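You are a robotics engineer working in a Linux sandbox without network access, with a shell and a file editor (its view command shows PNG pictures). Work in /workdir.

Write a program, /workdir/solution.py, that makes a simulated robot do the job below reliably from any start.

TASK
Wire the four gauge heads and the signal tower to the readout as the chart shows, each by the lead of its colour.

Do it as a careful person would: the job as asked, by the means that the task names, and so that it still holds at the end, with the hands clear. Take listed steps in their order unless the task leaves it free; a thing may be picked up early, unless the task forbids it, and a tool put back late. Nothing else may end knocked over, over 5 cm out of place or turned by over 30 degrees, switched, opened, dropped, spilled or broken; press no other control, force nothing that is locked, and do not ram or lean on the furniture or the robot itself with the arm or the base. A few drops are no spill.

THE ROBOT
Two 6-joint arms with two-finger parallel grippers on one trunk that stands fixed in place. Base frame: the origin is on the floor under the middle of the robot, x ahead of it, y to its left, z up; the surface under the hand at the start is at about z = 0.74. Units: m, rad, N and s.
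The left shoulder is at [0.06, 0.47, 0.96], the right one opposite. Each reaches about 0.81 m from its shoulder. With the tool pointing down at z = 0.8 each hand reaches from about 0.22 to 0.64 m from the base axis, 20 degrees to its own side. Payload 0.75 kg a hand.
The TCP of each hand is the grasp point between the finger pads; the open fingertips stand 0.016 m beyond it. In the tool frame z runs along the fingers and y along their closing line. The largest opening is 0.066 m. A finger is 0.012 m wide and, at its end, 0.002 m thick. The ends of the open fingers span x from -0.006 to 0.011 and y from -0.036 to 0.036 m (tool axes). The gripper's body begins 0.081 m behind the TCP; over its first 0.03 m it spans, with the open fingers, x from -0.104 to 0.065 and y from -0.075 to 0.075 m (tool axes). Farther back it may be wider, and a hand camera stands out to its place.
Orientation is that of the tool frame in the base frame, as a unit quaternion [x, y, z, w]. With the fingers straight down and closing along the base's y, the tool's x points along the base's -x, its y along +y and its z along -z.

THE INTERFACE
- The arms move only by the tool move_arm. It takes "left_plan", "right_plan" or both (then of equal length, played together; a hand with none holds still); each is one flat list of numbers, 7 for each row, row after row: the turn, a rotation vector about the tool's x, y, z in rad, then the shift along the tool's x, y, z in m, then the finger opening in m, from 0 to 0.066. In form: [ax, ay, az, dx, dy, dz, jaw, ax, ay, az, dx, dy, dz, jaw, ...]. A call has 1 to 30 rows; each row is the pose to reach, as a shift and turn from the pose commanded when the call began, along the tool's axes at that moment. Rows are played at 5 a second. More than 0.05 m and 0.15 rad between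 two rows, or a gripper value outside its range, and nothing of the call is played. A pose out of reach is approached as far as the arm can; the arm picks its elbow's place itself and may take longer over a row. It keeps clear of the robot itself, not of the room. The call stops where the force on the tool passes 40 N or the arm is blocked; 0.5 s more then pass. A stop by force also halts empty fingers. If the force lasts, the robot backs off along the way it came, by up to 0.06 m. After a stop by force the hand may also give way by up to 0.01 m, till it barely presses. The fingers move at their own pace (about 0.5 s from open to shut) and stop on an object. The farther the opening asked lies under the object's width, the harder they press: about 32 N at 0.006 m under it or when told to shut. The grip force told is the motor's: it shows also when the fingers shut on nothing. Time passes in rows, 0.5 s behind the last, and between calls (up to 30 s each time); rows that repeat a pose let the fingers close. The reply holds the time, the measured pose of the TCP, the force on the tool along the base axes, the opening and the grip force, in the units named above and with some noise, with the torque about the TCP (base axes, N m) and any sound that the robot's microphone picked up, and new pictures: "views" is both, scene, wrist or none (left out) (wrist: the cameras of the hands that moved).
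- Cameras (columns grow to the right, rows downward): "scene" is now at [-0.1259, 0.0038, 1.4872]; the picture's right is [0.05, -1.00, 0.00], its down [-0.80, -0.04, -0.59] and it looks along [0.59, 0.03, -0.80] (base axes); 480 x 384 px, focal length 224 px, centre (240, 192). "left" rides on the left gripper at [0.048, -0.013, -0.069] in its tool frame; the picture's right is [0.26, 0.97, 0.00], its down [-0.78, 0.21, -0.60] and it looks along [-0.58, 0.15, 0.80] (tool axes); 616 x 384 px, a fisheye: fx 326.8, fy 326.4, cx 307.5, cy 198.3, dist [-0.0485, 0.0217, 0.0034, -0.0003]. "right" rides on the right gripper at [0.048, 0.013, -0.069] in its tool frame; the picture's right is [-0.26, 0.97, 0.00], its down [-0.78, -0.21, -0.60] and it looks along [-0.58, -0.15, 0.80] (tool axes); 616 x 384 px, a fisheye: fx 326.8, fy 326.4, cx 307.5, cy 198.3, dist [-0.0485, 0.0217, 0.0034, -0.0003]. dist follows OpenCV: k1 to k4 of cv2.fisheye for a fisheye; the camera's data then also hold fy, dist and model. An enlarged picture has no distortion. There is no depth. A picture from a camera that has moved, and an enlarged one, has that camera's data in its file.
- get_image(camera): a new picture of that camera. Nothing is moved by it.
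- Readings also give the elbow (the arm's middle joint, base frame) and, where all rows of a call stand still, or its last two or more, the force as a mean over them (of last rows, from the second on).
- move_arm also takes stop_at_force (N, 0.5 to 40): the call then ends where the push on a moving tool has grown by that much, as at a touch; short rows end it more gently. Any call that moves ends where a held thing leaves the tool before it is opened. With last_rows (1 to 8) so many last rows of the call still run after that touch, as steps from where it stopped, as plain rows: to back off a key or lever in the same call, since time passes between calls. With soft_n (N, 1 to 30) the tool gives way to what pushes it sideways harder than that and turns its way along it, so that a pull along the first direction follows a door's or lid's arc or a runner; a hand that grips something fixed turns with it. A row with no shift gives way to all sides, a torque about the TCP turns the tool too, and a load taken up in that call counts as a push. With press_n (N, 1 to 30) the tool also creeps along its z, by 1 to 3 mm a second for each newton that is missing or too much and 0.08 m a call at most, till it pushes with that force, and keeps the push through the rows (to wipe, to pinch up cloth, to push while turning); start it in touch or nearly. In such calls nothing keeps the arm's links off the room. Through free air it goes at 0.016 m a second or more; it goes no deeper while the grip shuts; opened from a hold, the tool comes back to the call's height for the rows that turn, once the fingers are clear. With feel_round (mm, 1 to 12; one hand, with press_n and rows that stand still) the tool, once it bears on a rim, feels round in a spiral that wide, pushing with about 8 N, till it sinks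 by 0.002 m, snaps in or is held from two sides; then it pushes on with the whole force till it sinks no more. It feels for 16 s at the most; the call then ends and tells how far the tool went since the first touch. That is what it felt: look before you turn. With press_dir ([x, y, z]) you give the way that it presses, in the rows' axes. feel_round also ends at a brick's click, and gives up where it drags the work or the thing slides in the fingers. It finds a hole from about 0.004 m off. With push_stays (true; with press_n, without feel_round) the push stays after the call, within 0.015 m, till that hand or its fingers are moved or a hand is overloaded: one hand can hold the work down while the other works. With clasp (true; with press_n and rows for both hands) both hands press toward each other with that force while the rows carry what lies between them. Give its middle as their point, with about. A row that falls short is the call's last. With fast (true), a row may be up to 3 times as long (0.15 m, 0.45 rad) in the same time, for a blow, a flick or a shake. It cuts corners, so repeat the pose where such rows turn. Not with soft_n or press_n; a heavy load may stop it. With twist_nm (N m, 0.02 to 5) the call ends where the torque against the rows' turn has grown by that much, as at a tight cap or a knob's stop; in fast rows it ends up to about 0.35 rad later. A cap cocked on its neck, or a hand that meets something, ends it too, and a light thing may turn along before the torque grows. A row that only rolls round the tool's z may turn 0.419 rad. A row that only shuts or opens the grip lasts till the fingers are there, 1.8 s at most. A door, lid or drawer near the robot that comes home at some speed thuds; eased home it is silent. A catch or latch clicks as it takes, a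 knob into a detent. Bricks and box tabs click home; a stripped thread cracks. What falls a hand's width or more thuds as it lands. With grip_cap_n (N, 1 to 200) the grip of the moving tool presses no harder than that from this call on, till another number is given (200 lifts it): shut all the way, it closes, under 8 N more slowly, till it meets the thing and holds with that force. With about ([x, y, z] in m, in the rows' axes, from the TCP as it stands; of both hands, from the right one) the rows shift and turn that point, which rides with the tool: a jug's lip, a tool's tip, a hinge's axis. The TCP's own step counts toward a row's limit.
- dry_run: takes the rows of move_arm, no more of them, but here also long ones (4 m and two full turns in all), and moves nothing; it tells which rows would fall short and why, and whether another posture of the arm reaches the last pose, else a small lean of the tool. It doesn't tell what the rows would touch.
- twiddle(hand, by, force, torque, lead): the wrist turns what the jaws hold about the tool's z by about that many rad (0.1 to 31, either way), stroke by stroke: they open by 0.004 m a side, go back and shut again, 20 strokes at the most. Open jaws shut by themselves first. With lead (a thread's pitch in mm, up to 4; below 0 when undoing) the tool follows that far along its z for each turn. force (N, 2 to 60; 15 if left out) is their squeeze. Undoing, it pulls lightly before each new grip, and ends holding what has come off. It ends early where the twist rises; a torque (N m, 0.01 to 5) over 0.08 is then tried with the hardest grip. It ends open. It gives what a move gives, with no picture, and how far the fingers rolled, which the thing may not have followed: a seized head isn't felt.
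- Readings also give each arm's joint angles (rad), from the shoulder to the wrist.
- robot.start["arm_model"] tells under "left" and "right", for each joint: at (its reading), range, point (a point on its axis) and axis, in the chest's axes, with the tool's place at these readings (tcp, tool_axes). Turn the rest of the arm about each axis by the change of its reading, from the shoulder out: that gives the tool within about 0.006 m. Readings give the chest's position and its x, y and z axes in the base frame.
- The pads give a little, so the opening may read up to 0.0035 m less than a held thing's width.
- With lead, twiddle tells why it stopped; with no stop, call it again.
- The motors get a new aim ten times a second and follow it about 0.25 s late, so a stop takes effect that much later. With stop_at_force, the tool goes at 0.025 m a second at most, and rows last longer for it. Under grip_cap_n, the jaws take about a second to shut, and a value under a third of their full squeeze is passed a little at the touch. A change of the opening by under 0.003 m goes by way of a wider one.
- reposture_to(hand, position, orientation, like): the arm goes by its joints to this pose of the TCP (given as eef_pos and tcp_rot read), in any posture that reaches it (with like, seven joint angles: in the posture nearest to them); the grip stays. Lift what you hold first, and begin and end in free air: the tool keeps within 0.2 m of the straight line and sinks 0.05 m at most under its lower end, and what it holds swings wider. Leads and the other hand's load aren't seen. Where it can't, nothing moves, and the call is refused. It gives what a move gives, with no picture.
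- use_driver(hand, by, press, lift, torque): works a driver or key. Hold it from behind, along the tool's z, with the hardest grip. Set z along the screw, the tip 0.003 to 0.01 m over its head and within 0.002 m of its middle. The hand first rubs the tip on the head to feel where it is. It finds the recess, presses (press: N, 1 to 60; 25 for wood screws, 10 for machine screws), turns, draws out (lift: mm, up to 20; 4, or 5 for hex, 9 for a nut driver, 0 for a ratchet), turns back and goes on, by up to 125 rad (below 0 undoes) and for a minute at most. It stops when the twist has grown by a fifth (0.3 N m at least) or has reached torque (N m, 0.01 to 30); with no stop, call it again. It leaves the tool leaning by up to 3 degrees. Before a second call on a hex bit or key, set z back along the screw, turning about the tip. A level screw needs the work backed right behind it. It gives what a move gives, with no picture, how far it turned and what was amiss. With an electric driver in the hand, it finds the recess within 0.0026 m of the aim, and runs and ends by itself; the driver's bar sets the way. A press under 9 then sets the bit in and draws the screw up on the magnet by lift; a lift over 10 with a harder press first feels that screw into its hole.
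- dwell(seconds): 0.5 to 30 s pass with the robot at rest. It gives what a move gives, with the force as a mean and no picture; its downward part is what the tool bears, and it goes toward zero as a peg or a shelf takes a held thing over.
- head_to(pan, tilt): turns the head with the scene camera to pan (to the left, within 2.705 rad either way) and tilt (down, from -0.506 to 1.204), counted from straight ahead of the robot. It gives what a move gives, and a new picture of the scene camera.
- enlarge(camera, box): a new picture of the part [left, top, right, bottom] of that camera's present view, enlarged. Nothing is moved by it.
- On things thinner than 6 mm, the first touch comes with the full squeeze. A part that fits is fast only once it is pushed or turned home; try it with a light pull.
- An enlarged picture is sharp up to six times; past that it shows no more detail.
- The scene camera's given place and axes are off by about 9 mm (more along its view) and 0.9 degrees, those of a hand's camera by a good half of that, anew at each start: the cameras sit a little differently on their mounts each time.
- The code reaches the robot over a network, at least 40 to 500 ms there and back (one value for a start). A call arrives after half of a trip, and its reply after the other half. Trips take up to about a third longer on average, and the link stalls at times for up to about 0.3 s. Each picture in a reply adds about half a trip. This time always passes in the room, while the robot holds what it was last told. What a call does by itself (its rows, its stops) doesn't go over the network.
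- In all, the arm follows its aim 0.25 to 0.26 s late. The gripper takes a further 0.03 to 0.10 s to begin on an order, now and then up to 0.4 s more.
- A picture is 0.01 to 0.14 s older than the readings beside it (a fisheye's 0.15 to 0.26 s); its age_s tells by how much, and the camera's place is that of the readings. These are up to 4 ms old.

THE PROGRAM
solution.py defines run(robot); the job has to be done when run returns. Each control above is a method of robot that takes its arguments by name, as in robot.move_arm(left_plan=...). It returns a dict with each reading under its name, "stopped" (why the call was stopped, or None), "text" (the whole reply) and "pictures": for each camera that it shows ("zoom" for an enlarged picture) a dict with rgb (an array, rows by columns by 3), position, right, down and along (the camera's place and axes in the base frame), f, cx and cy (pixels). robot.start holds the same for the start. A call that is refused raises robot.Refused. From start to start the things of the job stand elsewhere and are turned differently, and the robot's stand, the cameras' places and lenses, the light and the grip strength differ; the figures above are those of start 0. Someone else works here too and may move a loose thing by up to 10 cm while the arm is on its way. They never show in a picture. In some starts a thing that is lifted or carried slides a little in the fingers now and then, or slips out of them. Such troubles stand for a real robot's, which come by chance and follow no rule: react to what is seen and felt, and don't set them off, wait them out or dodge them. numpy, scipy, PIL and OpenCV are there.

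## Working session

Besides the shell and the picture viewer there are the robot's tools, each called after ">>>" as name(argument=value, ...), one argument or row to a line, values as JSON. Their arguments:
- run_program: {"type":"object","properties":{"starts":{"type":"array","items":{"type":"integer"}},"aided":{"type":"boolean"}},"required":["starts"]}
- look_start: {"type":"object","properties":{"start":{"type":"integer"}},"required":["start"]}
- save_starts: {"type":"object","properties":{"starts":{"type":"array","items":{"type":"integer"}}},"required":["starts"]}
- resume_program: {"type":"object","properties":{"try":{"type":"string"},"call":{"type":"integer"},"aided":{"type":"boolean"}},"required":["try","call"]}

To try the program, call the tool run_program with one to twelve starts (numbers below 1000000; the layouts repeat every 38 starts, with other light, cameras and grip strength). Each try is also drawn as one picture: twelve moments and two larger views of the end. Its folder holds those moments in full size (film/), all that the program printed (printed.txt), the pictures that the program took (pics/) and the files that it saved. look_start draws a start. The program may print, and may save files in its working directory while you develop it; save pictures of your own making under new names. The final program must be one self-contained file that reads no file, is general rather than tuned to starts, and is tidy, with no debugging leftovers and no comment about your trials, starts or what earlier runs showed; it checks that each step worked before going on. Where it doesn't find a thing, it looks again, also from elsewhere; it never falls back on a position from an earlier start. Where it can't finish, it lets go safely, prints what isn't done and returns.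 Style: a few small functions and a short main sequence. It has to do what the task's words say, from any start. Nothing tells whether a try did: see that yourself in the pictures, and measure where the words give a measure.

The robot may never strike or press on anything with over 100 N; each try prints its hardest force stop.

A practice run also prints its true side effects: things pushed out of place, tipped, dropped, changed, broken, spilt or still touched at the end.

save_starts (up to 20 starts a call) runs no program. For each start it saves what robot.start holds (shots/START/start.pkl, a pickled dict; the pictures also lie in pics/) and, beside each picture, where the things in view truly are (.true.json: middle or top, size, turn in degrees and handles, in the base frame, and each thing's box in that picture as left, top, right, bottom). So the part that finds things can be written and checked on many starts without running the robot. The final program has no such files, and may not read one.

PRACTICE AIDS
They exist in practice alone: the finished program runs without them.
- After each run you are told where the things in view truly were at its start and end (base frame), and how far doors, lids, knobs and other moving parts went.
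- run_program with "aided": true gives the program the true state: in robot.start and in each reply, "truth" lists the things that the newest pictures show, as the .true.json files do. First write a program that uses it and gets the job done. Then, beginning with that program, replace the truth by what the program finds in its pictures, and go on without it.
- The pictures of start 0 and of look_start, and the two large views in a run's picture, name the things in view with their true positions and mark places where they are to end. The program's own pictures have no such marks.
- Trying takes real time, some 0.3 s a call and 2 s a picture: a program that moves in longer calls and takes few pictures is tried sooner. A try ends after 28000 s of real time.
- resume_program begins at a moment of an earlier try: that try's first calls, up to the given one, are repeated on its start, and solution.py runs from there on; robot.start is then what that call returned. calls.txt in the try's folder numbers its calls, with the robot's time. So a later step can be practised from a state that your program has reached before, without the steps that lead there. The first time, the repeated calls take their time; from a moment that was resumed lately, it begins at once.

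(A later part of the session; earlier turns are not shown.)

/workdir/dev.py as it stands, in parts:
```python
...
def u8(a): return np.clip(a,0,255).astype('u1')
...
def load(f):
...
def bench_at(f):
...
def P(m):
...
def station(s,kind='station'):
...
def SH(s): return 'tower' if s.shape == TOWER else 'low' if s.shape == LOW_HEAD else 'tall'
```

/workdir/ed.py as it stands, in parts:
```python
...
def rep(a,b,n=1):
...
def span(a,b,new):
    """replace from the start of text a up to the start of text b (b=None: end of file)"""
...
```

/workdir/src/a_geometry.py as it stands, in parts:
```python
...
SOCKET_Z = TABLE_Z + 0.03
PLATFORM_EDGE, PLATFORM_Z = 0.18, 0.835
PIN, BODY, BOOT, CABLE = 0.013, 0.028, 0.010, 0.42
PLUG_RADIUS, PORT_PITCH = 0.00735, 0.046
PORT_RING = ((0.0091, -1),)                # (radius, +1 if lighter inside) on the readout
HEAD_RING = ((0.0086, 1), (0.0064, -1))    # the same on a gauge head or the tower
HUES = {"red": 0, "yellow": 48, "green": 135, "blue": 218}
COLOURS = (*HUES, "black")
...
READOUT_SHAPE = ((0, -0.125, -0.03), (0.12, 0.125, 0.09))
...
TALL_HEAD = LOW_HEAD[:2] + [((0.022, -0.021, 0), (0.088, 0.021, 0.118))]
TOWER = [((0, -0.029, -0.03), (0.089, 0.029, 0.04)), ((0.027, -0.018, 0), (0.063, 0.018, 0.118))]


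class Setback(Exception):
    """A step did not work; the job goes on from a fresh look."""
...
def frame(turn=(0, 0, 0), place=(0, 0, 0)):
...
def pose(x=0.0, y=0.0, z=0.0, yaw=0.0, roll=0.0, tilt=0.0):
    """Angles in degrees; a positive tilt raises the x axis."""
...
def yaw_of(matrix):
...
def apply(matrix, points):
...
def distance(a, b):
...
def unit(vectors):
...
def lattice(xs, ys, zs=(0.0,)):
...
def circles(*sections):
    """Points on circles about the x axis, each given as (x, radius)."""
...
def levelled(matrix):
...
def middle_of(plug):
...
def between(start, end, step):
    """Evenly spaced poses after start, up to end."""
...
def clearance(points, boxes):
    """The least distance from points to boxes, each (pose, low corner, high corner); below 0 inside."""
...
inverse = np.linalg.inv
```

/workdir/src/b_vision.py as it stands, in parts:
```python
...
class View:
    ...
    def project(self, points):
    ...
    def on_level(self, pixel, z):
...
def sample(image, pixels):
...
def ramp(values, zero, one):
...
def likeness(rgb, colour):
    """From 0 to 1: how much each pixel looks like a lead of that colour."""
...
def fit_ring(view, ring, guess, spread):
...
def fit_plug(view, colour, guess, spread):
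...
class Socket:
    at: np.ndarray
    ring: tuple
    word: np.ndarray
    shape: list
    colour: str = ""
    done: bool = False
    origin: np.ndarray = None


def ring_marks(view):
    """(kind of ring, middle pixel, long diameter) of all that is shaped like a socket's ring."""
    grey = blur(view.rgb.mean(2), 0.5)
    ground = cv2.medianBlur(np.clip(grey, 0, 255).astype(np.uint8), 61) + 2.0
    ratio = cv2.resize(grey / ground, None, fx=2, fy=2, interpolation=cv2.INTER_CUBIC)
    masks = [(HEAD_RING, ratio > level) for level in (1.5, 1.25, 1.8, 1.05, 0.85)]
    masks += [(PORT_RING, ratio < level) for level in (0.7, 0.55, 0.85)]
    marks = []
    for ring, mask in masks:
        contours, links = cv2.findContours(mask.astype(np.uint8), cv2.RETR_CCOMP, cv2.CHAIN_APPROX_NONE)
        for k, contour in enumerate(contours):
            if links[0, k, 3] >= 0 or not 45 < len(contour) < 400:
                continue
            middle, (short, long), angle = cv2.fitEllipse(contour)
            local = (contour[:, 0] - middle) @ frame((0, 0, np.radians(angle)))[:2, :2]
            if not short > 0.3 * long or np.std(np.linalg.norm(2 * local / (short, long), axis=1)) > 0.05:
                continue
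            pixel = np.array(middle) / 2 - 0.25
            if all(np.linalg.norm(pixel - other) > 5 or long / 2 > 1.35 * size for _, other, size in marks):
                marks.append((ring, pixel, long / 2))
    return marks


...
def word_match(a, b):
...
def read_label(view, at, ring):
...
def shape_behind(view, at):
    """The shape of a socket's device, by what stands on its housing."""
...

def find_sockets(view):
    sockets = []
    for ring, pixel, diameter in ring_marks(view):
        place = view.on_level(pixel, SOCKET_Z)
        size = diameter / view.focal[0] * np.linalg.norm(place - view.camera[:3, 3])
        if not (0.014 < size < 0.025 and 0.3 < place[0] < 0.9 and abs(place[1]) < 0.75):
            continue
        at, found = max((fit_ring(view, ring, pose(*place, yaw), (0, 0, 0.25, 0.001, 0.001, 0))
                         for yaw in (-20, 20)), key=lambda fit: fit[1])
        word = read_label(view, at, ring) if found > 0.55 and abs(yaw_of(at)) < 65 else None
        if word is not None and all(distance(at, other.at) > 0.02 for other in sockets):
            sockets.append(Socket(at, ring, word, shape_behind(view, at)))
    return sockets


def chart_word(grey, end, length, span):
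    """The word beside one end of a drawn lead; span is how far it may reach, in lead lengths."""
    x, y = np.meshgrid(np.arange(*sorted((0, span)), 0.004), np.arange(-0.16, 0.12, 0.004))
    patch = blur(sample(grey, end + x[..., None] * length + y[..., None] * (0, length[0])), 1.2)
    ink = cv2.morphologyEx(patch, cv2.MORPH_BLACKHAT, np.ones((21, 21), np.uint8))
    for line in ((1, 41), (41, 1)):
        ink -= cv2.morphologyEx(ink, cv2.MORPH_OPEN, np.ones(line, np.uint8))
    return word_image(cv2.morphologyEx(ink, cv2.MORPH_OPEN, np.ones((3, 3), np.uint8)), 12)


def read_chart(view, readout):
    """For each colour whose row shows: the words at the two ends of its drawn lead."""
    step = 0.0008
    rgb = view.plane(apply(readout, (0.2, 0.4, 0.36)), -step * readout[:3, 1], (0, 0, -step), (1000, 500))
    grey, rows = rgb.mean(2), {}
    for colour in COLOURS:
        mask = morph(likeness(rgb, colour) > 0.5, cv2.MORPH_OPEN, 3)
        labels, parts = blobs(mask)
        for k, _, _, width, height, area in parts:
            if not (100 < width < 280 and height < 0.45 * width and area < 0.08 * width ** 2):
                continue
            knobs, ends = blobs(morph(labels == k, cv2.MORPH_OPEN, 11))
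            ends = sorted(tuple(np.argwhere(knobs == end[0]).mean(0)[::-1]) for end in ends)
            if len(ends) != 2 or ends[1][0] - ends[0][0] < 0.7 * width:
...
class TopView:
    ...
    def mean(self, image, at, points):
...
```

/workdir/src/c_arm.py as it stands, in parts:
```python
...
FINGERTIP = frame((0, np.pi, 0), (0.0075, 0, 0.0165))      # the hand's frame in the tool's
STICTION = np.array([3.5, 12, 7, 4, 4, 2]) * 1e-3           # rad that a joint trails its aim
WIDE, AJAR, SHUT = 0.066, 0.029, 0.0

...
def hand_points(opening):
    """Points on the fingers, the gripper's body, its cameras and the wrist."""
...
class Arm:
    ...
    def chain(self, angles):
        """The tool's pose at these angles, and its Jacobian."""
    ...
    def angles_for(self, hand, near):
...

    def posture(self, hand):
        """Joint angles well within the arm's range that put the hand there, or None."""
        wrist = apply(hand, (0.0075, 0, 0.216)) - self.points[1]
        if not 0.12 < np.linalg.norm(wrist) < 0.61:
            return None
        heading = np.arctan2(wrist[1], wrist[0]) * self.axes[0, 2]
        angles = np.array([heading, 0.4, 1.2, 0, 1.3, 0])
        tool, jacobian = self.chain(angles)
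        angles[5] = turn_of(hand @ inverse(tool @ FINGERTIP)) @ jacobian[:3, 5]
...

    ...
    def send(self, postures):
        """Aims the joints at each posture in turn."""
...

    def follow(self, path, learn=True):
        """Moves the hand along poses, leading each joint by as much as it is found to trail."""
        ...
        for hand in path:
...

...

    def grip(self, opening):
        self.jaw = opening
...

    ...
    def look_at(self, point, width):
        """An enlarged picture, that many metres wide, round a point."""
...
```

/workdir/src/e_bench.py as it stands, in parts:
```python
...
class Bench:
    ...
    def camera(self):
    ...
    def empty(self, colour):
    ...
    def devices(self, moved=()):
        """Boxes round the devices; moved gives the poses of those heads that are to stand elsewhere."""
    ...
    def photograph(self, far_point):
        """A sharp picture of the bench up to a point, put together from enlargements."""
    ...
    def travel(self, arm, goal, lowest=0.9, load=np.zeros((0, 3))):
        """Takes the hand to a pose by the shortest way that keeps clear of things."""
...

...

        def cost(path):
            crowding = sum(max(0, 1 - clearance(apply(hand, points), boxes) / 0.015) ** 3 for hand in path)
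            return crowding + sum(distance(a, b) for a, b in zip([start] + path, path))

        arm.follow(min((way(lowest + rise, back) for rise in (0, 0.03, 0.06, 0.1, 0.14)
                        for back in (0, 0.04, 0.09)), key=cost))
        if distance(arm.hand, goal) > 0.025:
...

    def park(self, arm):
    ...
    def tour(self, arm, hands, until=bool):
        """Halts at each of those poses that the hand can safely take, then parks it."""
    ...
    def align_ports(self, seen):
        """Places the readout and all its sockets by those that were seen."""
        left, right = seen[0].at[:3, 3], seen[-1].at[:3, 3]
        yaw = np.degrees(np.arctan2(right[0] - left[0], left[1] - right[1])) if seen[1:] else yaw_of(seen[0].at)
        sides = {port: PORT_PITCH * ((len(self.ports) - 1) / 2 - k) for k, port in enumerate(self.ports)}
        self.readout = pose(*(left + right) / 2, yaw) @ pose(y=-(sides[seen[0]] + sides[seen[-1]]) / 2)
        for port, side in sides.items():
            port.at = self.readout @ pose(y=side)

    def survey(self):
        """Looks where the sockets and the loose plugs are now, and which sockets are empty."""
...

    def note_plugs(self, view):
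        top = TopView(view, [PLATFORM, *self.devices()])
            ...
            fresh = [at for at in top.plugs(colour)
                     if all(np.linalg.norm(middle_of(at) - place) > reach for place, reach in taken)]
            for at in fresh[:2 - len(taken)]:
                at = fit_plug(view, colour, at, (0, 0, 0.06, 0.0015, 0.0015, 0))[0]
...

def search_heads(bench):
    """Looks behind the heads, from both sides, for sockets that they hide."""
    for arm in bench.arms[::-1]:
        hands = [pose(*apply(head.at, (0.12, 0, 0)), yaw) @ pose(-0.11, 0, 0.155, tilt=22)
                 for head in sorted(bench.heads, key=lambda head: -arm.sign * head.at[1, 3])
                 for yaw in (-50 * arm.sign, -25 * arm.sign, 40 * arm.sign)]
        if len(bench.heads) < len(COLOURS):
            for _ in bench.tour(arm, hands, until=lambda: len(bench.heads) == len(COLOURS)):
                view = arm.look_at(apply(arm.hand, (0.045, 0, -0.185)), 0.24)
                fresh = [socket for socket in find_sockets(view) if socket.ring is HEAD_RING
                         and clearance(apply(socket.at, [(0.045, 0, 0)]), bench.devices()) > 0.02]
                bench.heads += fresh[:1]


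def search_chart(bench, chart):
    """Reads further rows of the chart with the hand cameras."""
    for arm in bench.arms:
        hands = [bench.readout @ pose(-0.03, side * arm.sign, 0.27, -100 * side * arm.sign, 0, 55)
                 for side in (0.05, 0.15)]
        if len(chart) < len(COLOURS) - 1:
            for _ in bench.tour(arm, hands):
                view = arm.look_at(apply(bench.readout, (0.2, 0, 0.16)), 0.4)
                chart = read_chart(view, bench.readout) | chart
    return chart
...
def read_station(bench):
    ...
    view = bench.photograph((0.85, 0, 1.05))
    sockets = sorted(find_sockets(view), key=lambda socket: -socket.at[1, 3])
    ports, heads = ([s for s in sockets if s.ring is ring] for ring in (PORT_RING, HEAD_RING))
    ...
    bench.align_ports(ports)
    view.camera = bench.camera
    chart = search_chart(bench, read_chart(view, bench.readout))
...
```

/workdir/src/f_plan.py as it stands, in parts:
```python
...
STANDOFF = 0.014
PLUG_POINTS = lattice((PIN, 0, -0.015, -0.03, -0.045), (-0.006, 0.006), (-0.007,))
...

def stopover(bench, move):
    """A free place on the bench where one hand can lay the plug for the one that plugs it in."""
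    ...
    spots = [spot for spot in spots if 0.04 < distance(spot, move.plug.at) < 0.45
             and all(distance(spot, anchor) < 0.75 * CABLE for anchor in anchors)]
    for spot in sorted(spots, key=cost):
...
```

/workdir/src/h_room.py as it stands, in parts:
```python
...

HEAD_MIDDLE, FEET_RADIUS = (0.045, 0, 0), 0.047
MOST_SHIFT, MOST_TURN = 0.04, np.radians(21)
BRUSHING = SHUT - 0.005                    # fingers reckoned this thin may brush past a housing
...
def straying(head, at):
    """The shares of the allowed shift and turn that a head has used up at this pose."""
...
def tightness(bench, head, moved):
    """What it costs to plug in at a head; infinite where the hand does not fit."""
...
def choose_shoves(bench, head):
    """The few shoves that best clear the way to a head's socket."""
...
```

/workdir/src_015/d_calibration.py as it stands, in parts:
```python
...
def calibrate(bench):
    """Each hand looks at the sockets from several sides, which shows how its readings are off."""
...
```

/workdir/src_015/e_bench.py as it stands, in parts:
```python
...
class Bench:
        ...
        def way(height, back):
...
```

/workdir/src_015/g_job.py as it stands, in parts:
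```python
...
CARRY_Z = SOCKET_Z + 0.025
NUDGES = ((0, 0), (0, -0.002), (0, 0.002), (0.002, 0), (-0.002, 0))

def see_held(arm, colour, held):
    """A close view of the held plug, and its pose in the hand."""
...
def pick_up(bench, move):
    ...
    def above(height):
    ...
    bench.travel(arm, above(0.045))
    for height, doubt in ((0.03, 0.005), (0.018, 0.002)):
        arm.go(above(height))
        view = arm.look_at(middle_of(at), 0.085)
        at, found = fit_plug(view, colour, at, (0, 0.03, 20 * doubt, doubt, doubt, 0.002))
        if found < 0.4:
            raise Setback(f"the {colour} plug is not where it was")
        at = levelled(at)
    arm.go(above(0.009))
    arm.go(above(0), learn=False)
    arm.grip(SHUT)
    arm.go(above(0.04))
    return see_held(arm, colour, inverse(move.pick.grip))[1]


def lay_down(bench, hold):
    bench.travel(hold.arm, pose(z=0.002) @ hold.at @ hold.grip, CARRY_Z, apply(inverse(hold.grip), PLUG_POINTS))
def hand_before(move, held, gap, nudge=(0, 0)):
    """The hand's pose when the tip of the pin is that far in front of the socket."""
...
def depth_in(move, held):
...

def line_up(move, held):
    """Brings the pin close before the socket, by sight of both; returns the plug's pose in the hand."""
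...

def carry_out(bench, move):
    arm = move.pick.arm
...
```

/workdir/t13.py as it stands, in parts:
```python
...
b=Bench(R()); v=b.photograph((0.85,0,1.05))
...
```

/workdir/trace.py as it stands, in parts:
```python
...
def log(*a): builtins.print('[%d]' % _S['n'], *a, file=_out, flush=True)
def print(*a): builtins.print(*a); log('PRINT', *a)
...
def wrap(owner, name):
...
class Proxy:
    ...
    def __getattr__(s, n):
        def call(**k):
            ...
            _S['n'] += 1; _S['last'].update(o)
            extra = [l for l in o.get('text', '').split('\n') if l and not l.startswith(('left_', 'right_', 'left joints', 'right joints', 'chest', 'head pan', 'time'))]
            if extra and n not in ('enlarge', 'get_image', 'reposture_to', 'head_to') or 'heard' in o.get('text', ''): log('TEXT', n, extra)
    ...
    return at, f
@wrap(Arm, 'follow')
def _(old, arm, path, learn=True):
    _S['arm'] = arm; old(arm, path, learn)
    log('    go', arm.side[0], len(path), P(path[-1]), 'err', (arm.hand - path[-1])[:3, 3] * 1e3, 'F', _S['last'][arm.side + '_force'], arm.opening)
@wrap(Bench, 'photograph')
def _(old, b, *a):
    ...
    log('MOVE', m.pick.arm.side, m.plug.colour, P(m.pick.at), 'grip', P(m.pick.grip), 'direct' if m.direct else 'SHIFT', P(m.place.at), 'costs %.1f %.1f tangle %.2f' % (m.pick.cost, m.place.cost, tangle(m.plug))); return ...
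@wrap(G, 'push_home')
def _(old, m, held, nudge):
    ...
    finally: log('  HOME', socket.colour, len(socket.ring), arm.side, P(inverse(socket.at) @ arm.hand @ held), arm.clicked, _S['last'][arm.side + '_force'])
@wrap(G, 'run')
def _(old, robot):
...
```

```bash
cd /workdir && python3 - <<'E'
from ed import *
rep('long / 2 > 1.35 * size','long / 2 > 1.2 * size')
rep('''    done: bool = False
    origin: np.ndarray = None
''','''    done: bool = False
    lost: bool = False             # it may have moved since it was last seen
    origin: np.ndarray = None      # where it stood before it was shoved
''')
span('def find_sockets(view):','def chart_word','''def find_sockets(view):
    """The empty sockets that show clearly, from left to right."""
    fits, sockets = [], []
    for ring, pixel, diameter in ring_marks(view):
        place = view.on_level(pixel, SOCKET_Z)
        size = diameter / view.focal[0] * np.linalg.norm(place - view.camera[:3, 3])
        if 0.014 < size < 0.025 and 0.3 < place[0] < 0.8 and abs(place[1]) < 0.7:
            fits += [(*fit_ring(view, ring, pose(*place, yaw), (0, 0, 0.25, 0.001, 0.001, 0)), ring)
                     for yaw in (-20, 20)]
    for at, found, ring in sorted(fits, key=lambda fit: -fit[1]):
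        hole = sample(view.rgb, view.project(apply(at, circles((0, 0.003))))[None])
        if (found > 0.72 and abs(yaw_of(at)) < 65 and all(distance(at, other.at) > 0.02 for other in sockets)
                and (hole.mean() < 60 or all(likeness(hole, colour).mean() < 0.5 for colour in HUES))):
            sockets.append(Socket(at, ring, read_label(view, at, ring), shape_behind(view, at)))
    return sorted((socket for socket in sockets if socket.word is not None), key=lambda socket: -socket.at[1, 3])


def facing(left, right):
    """The pose midway between two sockets of one face."""
    (x, y, _), middle = (left.at - right.at)[:3, 3], (left.at + right.at)[:3, 3] / 2
    return left.at if left is right else pose(*middle, np.degrees(np.arctan2(-x, y)))


def find_ports(view, sockets):
    """The readout's row of sockets, filled in where a lead covers a part of a ring."""
    rings = [socket for socket in sockets if socket.ring is PORT_RING]
    pairs = [(a, b) for a, b in zip(rings, rings[1:]) if abs(distance(a.at, b.at) - PORT_PITCH) < 0.006]
    if not pairs:
        return []
    left, right = pairs[len(pairs) // 2]
    fits = [fit_ring(view, PORT_RING, facing(left, right) @ pose(y=-k * distance(left.at, right.at)),
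                     (0, 0, 0.02, 0.002, 0.002, 0)) for k in np.arange(-3.5, 4)]
    row = max((fits[k:k + len(COLOURS)] for k in range(4)), key=lambda row: sum(found for _, found in row))
    ports = [Socket(at, PORT_RING, read_label(view, at, PORT_RING), []) for at, found in row if found > 0.5]
    return [port for port in ports if port.word is not None]


''')
# ---- arm
rep('''WIDE, AJAR, SHUT =''','''STIFFNESS = np.array([66, 200, 235, 52, 110, 9])            # N m a rad
REACH = 0.6                                                 # from the shoulder to the wrist
WIDE, AJAR, SHUT =''')
rep('''    def posture(self, hand):
        """Joint angles well within the arm's range that put the hand there, or None."""
        wrist = apply(hand, (0.0075, 0, 0.216)) - self.points[1]
        if not 0.12 < np.linalg.norm(wrist) < 0.61:''','''    def wrist(self, hand):
        """The way from the shoulder to the wrist."""
        return apply(hand, (0.0075, 0, 0.216)) - self.points[1]

    def posture(self, hand):
        """Joint angles well within the arm's range that put the hand there, or None."""
        wrist = self.wrist(hand)
        if not 0.12 < np.linalg.norm(wrist) < REACH + 0.01:''')
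span('    def follow(self, path','    def grip(','''    def follow(self, path, learn=0.0, push=(0, 0, 0)):
        """Moves the hand along poses; each joint is led by its lag, and by what a push asks of it."""
        postures = [self.angles]
        for hand in path:
            postures.append(self.angles_for(hand, postures[-1]))
        forth = np.clip((postures[-1] - postures[-2]) / 0.003 + 0.5, 0, 1)
        tool, jacobian = self.chain(postures[-1] + self.errors[:6])
        strain = jacobian.T @ np.r_[np.cross(tool[:3, :3] @ FINGERTIP[:3, 3], push), push] / STIFFNESS
        self.send(np.array(postures[1:]) + self.lags[0] * (1 - forth) + self.lags[1] * forth + strain)
        gain = learn * np.array([0.7, 1, 0.8, 0.5, 0.5, 0.5]) * np.where([forth < 0.25, forth > 0.75], 1, 0.4)
        self.lags = np.sort(np.clip(self.lags + gain * (postures[-1] - self.angles), -0.04, 0.04), 0)

    def go(self, hand, learn=0.0):
        self.follow(between(self.hand, hand, 0.02), learn)

''')
rep('''            return crowding + sum(distance(a, b) for a, b in zip([start] + path, path))''','''            overreach = 30 * max(0, max(np.linalg.norm(arm.wrist(hand)) for hand in path) - REACH)
            return crowding + overreach + sum(distance(a, b) for a, b in zip([start] + path, path))''')
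rep('''for back in (0, 0.04, 0.09)), key=cost))''','''for back in (0, 0.04, 0.09)), key=cost), learn=0.8)''')
span('        left, right = seen[0].at[:3, 3]','        for port, side in sides','''        sides = {port: PORT_PITCH * ((len(self.ports) - 1) / 2 - k) for k, port in enumerate(self.ports)}
        self.readout = levelled(facing(seen[0], seen[-1])) @ pose(y=-(sides[seen[0]] + sides[seen[-1]]) / 2)
''')
span('    def survey(self):','    def note_plugs','''    def recognise(self, found):
        """Takes sockets that were seen empty for known ones, by label and place; returns the others."""
        scores = np.array([[word_match(new.word, old.word) + 0.5 * (distance(new.at, old.at) < 0.02 + 0.02 * old.lost)
                            - distance(new.at, old.at) - (new.ring is not old.ring)
                            for old in self.sockets] for new in found]).reshape(-1, len(self.sockets))
        seen = {self.sockets[old]: found[new] for new, old in zip(*linear_sum_assignment(scores, maximize=True))
                if scores[new, old] > 0.68}
        for socket, sight in seen.items():
            socket.at, socket.done, socket.lost = sight.at, False, False
        if seen.keys() & self.ports:
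            self.align_ports([port for port in self.ports if port in seen])
        return [sight for sight in found if sight not in seen.values()]

    def survey(self):
        """Looks where the sockets and the loose plugs are now, and which sockets are empty."""
        view = self.photograph((max(s.at[0, 3] for s in self.sockets) + 0.03, 0, SOCKET_Z + 0.04))
        self.recognise(find_sockets(view))
        self.plugs = []
        self.top = self.note_plugs(view)

''')
rep('''                     if all(np.linalg.norm(middle_of(at) - place) > reach for place, reach in taken)]''','''                     if all(np.linalg.norm(middle_of(at) - place) > reach for place, reach in taken)
                     and clearance(middle_of(at)[None], self.devices()) > 0.002]''')
span('def search_heads(bench):','def search_chart','''def search_heads(bench):
    """Looks with the hand cameras for the sockets of heads that the scene camera does not show."""
    def complete():
        return sum(not head.lost for head in bench.heads) >= len(COLOURS)

    lost = [head.at for head in bench.heads if head.lost]
    for arm in sorted(bench.arms, key=lambda arm: -arm.sign * (lost[0][1, 3] if lost else -1)):
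        own = sorted((head for head in bench.heads if arm.sign * (head.at - bench.readout)[1, 3] > 0),
                     key=lambda head: -arm.sign * head.at[1, 3])
        places = lost + [head.at @ pose(x, y) for x, y in ((0.12, 0), (0, 0.11), (0, -0.11)) for head in own]
        hands = [place @ pose(yaw=yaw * arm.sign) @ pose(-0.11, 0, 0.155, tilt=22)
                 for place in places for yaw in (-45, -20, 40)]
        if not complete():
            for _ in bench.tour(arm, hands, until=complete):
                found = find_sockets(arm.look_at(apply(arm.hand, (0.045, 0, -0.185)), 0.24))
                fresh = [socket for socket in bench.recognise([s for s in found if s.ring is HEAD_RING])
                         if clearance(apply(socket.at, [HEAD_MIDDLE]), bench.devices()) > 0.02]
                bench.heads += fresh[:len(COLOURS) - len(bench.heads)]
    for head in bench.heads:
        head.lost = False


''')
span('    sockets = sorted(find_sockets(view), key','    view.camera = bench.camera','''    sockets = find_sockets(view)
    bench.ports, bench.heads = find_ports(view, sockets), [s for s in sockets if s.ring is HEAD_RING]
    if len(bench.ports) != len(COLOURS) or not bench.heads:
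        raise Setback("the readout's sockets are not all in view")
    calibrate(bench)
    bench.align_ports(bench.ports)
''')
rep('HEAD_MIDDLE, FEET_RADIUS = (0.045, 0, 0), 0.047\n','FEET_RADIUS = 0.047\n')
rep('''\nTOWER = [''','''\nHEAD_MIDDLE = (0.045, 0, 0)\nTOWER = [''')
# ---- job
span('    for height, doubt in ((0.03, 0.005)','def lay_down','''    for height, doubt in ((0.03, 0.005), (0.018, 0.002)):
        arm.go(above(height), learn=0.7)
        view = arm.look_at(middle_of(at), 0.085)
        at, found = fit_plug(view, colour, at, (0, 0.03, 20 * doubt, doubt, doubt, 0.002))
        if found < 0.4:
            raise Setback(f"the {colour} plug is not where it was")
        at = levelled(at)
    arm.go(above(0.009), learn=0.5)
    arm.go(above(0))
    arm.grip(SHUT)
    arm.go(above(0.04), learn=0.7)
    return see_held(arm, colour, inverse(move.pick.grip))[1]


''')
span('def line_up(move, held):','def carry_out','''def line_up(bench, move, held):
    """Brings the pin close before the socket, by sight of both; returns the plug's pose in the hand."""
    arm, socket, seen = move.place.arm, move.socket, False
    for gap in (0.011, 0.007):
        view, held = see_held(arm, socket.colour, held)
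        doubt = 0.0015 if seen else 0.004
        at, found = fit_ring(view, socket.ring, socket.at, (0, 0, 0.05, doubt, doubt, 0.7 * doubt))
        if found > 0.42:
            socket.at, seen = at, True
        arm.go(hand_before(move, held, gap), learn=0.6)
    if not seen:
        socket.lost = True
        raise Setback(f"the socket for the {socket.colour} plug is not where it was")
    if distance(arm.hand, hand_before(move, held, gap)) > 0.007:
        raise Setback(f"something holds the {socket.colour} plug back")
    if clearance(apply(pose(roll=move.place.roll) @ inverse(held), hand_points(arm.opening)),
                 [(np.eye(4), *(socket.shape or [READOUT_SHAPE])[0])]) < 0:
        raise Setback(f"the {socket.colour} plug is held too near its pin")
    return held


def enter(move, held, nudge):
    """Sets the pin in the hole with little force; False if it has missed."""
    arm = move.place.arm
    arm.go(hand_before(move, held, 0.003, nudge), learn=0.4)
    arm.follow([hand_before(move, held, gap, nudge) for gap in (0.001, -0.001, -0.002, -0.003, -0.005, -0.008)])
    return depth_in(move, held) > 0.003


def push_home(move, held):
    """Pushes harder and harder till the click, bearing down a little so that the device stays."""
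    arm, axis = move.place.arm, move.socket.at[:3, 0]
    path = [frame(place=(PIN - short - depth_in(move, held)) * axis) @ arm.hand for short in (0.004, 0)]
    for force in (7, 9.5, 12, 14, 16, 18, 21):
        arm.follow(path, push=force * (axis - (0, 0, 0.25)))
        if arm.clicked:
            return
        if depth_in(move, held) > PIN + 0.006:
            break
    raise Setback(f"the {move.socket.colour} plug did not click")


def plug_in(bench, move, held):
    arm, socket = move.place.arm, move.socket
    bench.travel(arm, hand_before(move, held, STANDOFF), CARRY_Z, apply(held, PLUG_POINTS))
    for nudge in NUDGES:
        try:
            held = line_up(bench, move, held)
            if enter(move, held, nudge):
                push_home(move, held)
                socket.at[:2, 3], socket.done = (arm.hand @ held)[:2, 3], True
                return
        finally:
            if not socket.done:
                arm.go(hand_before(move, held, STANDOFF))
    raise Setback(f"the {socket.colour} plug did not find its socket")


def withdraw(bench, arm):
    """Eases off, lets go and takes the hand out of the way."""
    for _ in range(3):
        with suppress(Setback):
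            if arm.holding:
                arm.go(arm.hand)
                arm.grip(AJAR)
            arm.go(arm.hand @ pose(z=0.035))
            bench.park(arm)
            return


''')
rep('NUDGES = ((0, 0), (0, -0.002), (0, 0.002), (0.002, 0), (-0.002, 0))','NUDGES = ((0, 0.0003), (0, 0.0003), (0, 0.0018), (0, -0.0015), (0.0017, 0), (-0.0017, 0))')
open('src/h_room.py','a').write('''

def slide_head(bench, shove):
    """Pushes low on the housing, harder till it gives, and stops at the planned place."""
    arm, hand = shove.touch.arm, shove.touch.at @ shove.touch.grip
    arm.jaw = SHUT
    bench.travel(arm, hand @ pose(z=0.04), CARRY_Z)
    for height in (0.025, 0.014):
        arm.go(hand @ pose(z=height), learn=0.6)
    arm.go(hand)
    gap = clearance(apply(hand, hand_points(SHUT)), [(shove.head.at, *shove.head.shape[0])])
    hand = frame(place=gap * shove.touch.at[:3, 0]) @ hand
    if shove.head.origin is None:
        shove.head.origin = shove.head.at
    shove.head.lost, way, length, force = True, unit(shove.shift), np.linalg.norm(shove.shift), 4
    while (gone := (arm.hand - hand)[:3, 3] @ way) < length - 0.003:
        if force > 30:
            raise Setback("a head in the way does not give")
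        steps = min(max(gone, 0) + 0.006, length) - np.array([0.004, 0])
        arm.follow([frame(place=step * way) @ hand for step in steps], push=force * (way - (0, 0, 0.1)))
        force += 2 * ((arm.hand - hand)[:3, 3] @ way < gone + 0.003)
    shove.head.at = shove.to
    arm.go(frame(place=-0.005 * shove.touch.at[:3, 0]) @ arm.hand)


def make_room(bench):
    """Slides heads a little apart where one stands before another's socket; False if none did."""
    for count in range(8):
        plans = (choose_shoves(bench, head) for head in bench.heads
                 if not head.done and tightness(bench, head, {}) > 1.5)
        plan = next(filter(None, plans), None)
        if not plan:
            break
        try:
            slide_head(bench, plan[0])
        except Setback as setback:
            print(f"Looking again: {setback}.")
        withdraw(bench, plan[0].touch.arm)
        bench.survey()
        search_heads(bench)
    return count > 0
''')
rep('def line_up(bench, move, held)','def line_up(move, held)'); rep('line_up(bench, move, held)','line_up(move, held)')
# ---- trace
span("@wrap(Arm, 'follow')","@wrap(Bench, 'photograph')",'''@wrap(Arm, 'follow')
def _(old, arm, path, learn=0.0, push=(0, 0, 0)):
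    _S['arm'] = arm; old(arm, path, learn, push)
    log('    go', arm.side[0], len(path), P(path[-1]), 'err', (arm.hand - path[-1])[:3, 3] * 1e3, 'F', _S['last'][arm.side + '_force'], arm.opening, 'push %.0f' % np.linalg.norm(push[:2]) if any(push) else '')
''')
span("@wrap(G, 'push_home')","@wrap(G, 'run')",'''@wrap(G, 'enter')
def _(old, m, held, nudge):
    r = old(m, held, nudge); log('  ENTER', r, P(inverse(m.socket.at) @ m.place.arm.hand @ held)); return r
@wrap(G, 'push_home')
def _(old, m, held):
    arm, socket = m.place.arm, m.socket; n = _S['n']
    try: return old(m, held)
    finally: log('  HOME', socket.colour, len(socket.ring), arm.side, P(inverse(socket.at) @ arm.hand @ held), arm.clicked, _S['n'] - n, _S['last'][arm.side + '_force'])
@wrap(G, 'slide_head')
def _(old, b, s):
    log('SHOVE', s.head.colour, P(s.head.at), '->', P(s.to), 'touch', P(s.touch.at), P(s.touch.grip), s.shift[:2] * 1e3); old(b, s)
@wrap(G, 'search_heads')
def _(old, b):
    old(b)
    if any(h.origin is not None for h in b.heads): log('HEADS', *['%s %s %s;' % (h.colour, P(h.at), straying(h, h.at) * (MOST_SHIFT * 1e3, np.degrees(MOST_TURN))) for h in b.heads if h.origin is not None])
''')
rep("'head pan', 'time'))]","'head pan', 'time', 'stops so far'))]")
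E
python3 t13.py | tail -1; python3 - <<'E'
import sys; sys.path.insert(0,'/workdir')
from dev import *
for f in sorted(glob.glob('runs/01[589]*/v*_search.pkl')): print(f[9:22],[(P(s.at)[:13],SH(s)) for s in find_sockets(load(f)[0])],end=' ')
print()
for f in sorted(glob.glob('runs/01[589]*/v*_station.pkl')):
    v=load(f)[0]; s=find_sockets(v); print(f[14:16],sum(x.ring is HEAD_RING for x in s),sum(x.ring is PORT_RING for x in s),len(find_ports(v,s)),end=' | ')
for f in sorted(glob.glob('runs/015_start[245]/v*_survey.pkl'))[::2]:
    v,st=load(f); s=find_sockets(v); print(f[14:20],len(s),sum(not x[-1] for x in st['sockets']),end=' | ')
E
```

```text
[(2, '(471 330 '), (2, '(466 214 '), (1, '(483 95 7'), (1, '(482 50 7'), (1, '(481 5 77'), (1, '(479 -40 '), (1, '(478 -85 '), (2, '(516 -195'), (2, '(483 -306')]
start10/v001_ [('(635 -330 770', 'tower')] start11/v001_ [('(691 -245 770', 'tower')] start14/v001_ [('(626 -460 770', 'tower')] start15/v001_ [('(647 -370 770', 'tower')] start16/v001_ [('(528 -378 770', 'tower')] start18/v001_ [('(652 -330 770', 'tower')] start20/v001_ [('(629 -414 770', 'tower')] start21/v001_ [('(601 -334 770', 'tower')] start22/v001_ [('(581 -362 770', 'tower')] 
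1/ 5 5 5 | 2/ 5 5 5 | 3/ 5 5 5 | 4/ 5 5 5 | 5/ 5 5 5 | 6/ 5 5 5 | 10 4 5 5 | 11 4 5 5 | 12 5 5 5 | 13 5 5 5 | 14 4 5 5 | 15 4 5 5 | 16 4 5 5 | 6/ 5 5 5 | 7/ 5 5 5 | 8/ 4 5 5 | 9/ 5 5 5 | 17 5 5 5 | 18 4 5 5 | 19 4 5 5 | 20 4 5 5 | 21 4 5 5 | 22 4 5 5 | 23 5 5 5 | 24 5 5 5 | 25 5 5 5 | 26 5 5 5 | 27 5 5 5 | 2/v002 10 10 | 2/v018 8 8 | 2/v034 6 6 | 2/v050 5 5 | 2/v066 3 3 | 2/v079 3 3 | 2/v092 2 2 | 2/v120 2 2 | 2/v126 2 2 | 2/v150 0 0 | 4/v010 9 9 | 4/v022 8 8 | 4/v033 7 7 | 4/v058 5 5 | 4/v074 3 3 | 4/v090 1 1 | 5/v002 10 10 | 5/v018 9 9 | 5/v042 8 8 | 5/v058 6 6 | 5/v082 5 5 | 5/v098 3 4 | 5/v126 1 2 | 
```

```bash
cd /workdir && python3 - <<'E'
from ed import *
rep('0.013, 0.028, 0.010, 0.42','0.013, 0.028, 0.010, 0.45')
rep('< 0.75 * CABLE','< 0.7 * CABLE')
rep('def stopover(bench, move):','''def route(bench, colour):
    """Roughly the curve in which a lead lies once both its ends are in."""
    a, b = ([socket.at for socket in bench.sockets if socket.colour == colour] * 2)[:2]
    t = np.linspace(0, 1, 30)
    weights = np.transpose([(1 - t) ** 3, 3 * t * (1 - t) ** 2, 3 * t ** 2 * (1 - t), t ** 3])
    curves = [weights @ np.vstack([apply(a, ends), apply(b, ends[::-1])])[:, :2]
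              for bulge in np.arange(0.1, 0.4, 0.01) for ends in [lattice((-BODY - BOOT, -bulge), (0,))]]
    return min((curve.astype(np.float32) for curve in curves), key=lambda c: abs(cv2.arcLength(c, False) - CABLE))


def burial(bench, colour):
    """How many loose plugs of the other leads this one would lie on or fence in."""
    curve = route(bench, colour)
    return sum(ramp(cv2.pointPolygonTest(curve, middle_of(plug.at)[:2], True), -0.08, -0.01)
               for plug in bench.plugs if plug.colour != colour)


def stopover(bench, move):''')
E
python3 - <<'E'
import sys; sys.path.insert(0,'/workdir')
from dev import *
ims=[]
for s in (4,5,2,1):
    b,v=bench_at(sorted(glob.glob('runs/015_start%d/v*_survey.pkl'%s))[-1]); im=u8(v.rgb).copy()
    for c,col in zip(COLOURS,((255,0,0),(255,255,0),(0,255,0),(0,0,255),(0,0,0))):
        r=route(b,c)
        for p in v.project(np.c_[r,np.full(len(r),.743)]): cv2.circle(im,tuple(p.astype(int).tolist()),2,col,-1)
    ims.append(cv2.resize(im[-620:-20,200:-200],(860,340),interpolation=cv2.INTER_AREA))
cv2.imwrite('tmp/m.png',np.vstack([np.hstack(ims[:2]),np.hstack(ims[2:])])[...,::-1])
for s in range(1,28):
    if s in(8,19): continue
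    b,v=station(s,'survey'); b.survey(); o=[]
    left=list(COLOURS)
    while left:
        c=min(left,key=lambda c:burial(b,c)); o.append('%s %.1f'%(c[:3],burial(b,c))); left.remove(c); b.plugs=[p for p in b.plugs if p.colour!=c]
    print(s,*o)
E
```

```text
1 bla 0.9 gre 0.0 red 0.0 yel 1.3 blu 0.0
2 bla 0.1 red 0.0 gre 0.0 yel 0.2 blu 0.0
3 bla 0.0 red 0.2 yel 0.0 blu 0.0 gre 0.0
4 gre 1.1 bla 0.0 red 0.0 yel 0.7 blu 0.0
5 bla 1.8 gre 1.2 red 0.0 blu 2.0 yel 0.0
6 bla 1.9 gre 0.8 red 0.0 yel 2.0 blu 0.0
7 bla 1.4 gre 0.0 red 0.0 blu 1.9 yel 0.0
9 gre 1.4 bla 0.0 red 0.0 yel 1.7 blu 0.0
10 bla 0.9 gre 0.0 red 0.0 yel 1.9 blu 0.0
11 bla 0.4 gre 0.0 red 0.0 yel 1.7 blu 0.0
12 yel 0.4 gre 0.4 bla 0.0 red 0.0 blu 0.0
13 bla 0.4 red 0.2 gre 0.0 yel 0.5 blu 0.0
14 bla 0.0 gre 0.1 red 0.0 yel 0.8 blu 0.0
15 bla 0.0 red 0.2 gre 0.0 blu 1.7 yel 0.0
16 bla 1.3 gre 0.0 red 0.0 blu 1.1 yel 0.0
17 bla 0.7 gre 0.3 red 0.1 yel 0.0 blu 0.0
18 bla 0.0 gre 0.0 red 0.0 yel 1.9 blu 0.0
20 bla 0.0 gre 0.0 red 0.0 yel 0.7 blu 0.0
21 bla 0.5 gre 0.0 red 0.0 yel 0.2 blu 0.0
22 bla 0.9 gre 0.0 red 0.0 yel 0.0 blu 0.0
23 bla 0.8 gre 0.0 red 0.0 yel 0.1 blu 0.0
24 yel 0.7 blu 0.0 bla 1.5 red 0.4 gre 0.0
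25 gre 1.2 bla 0.0 red 0.0 yel 0.1 blu 0.0
26 bla 0.0 gre 0.0 red 0.0 yel 2.0 blu 0.0
27 gre 1.7 bla 0.0 red 0.0 yel 0.5 blu 0.0
```

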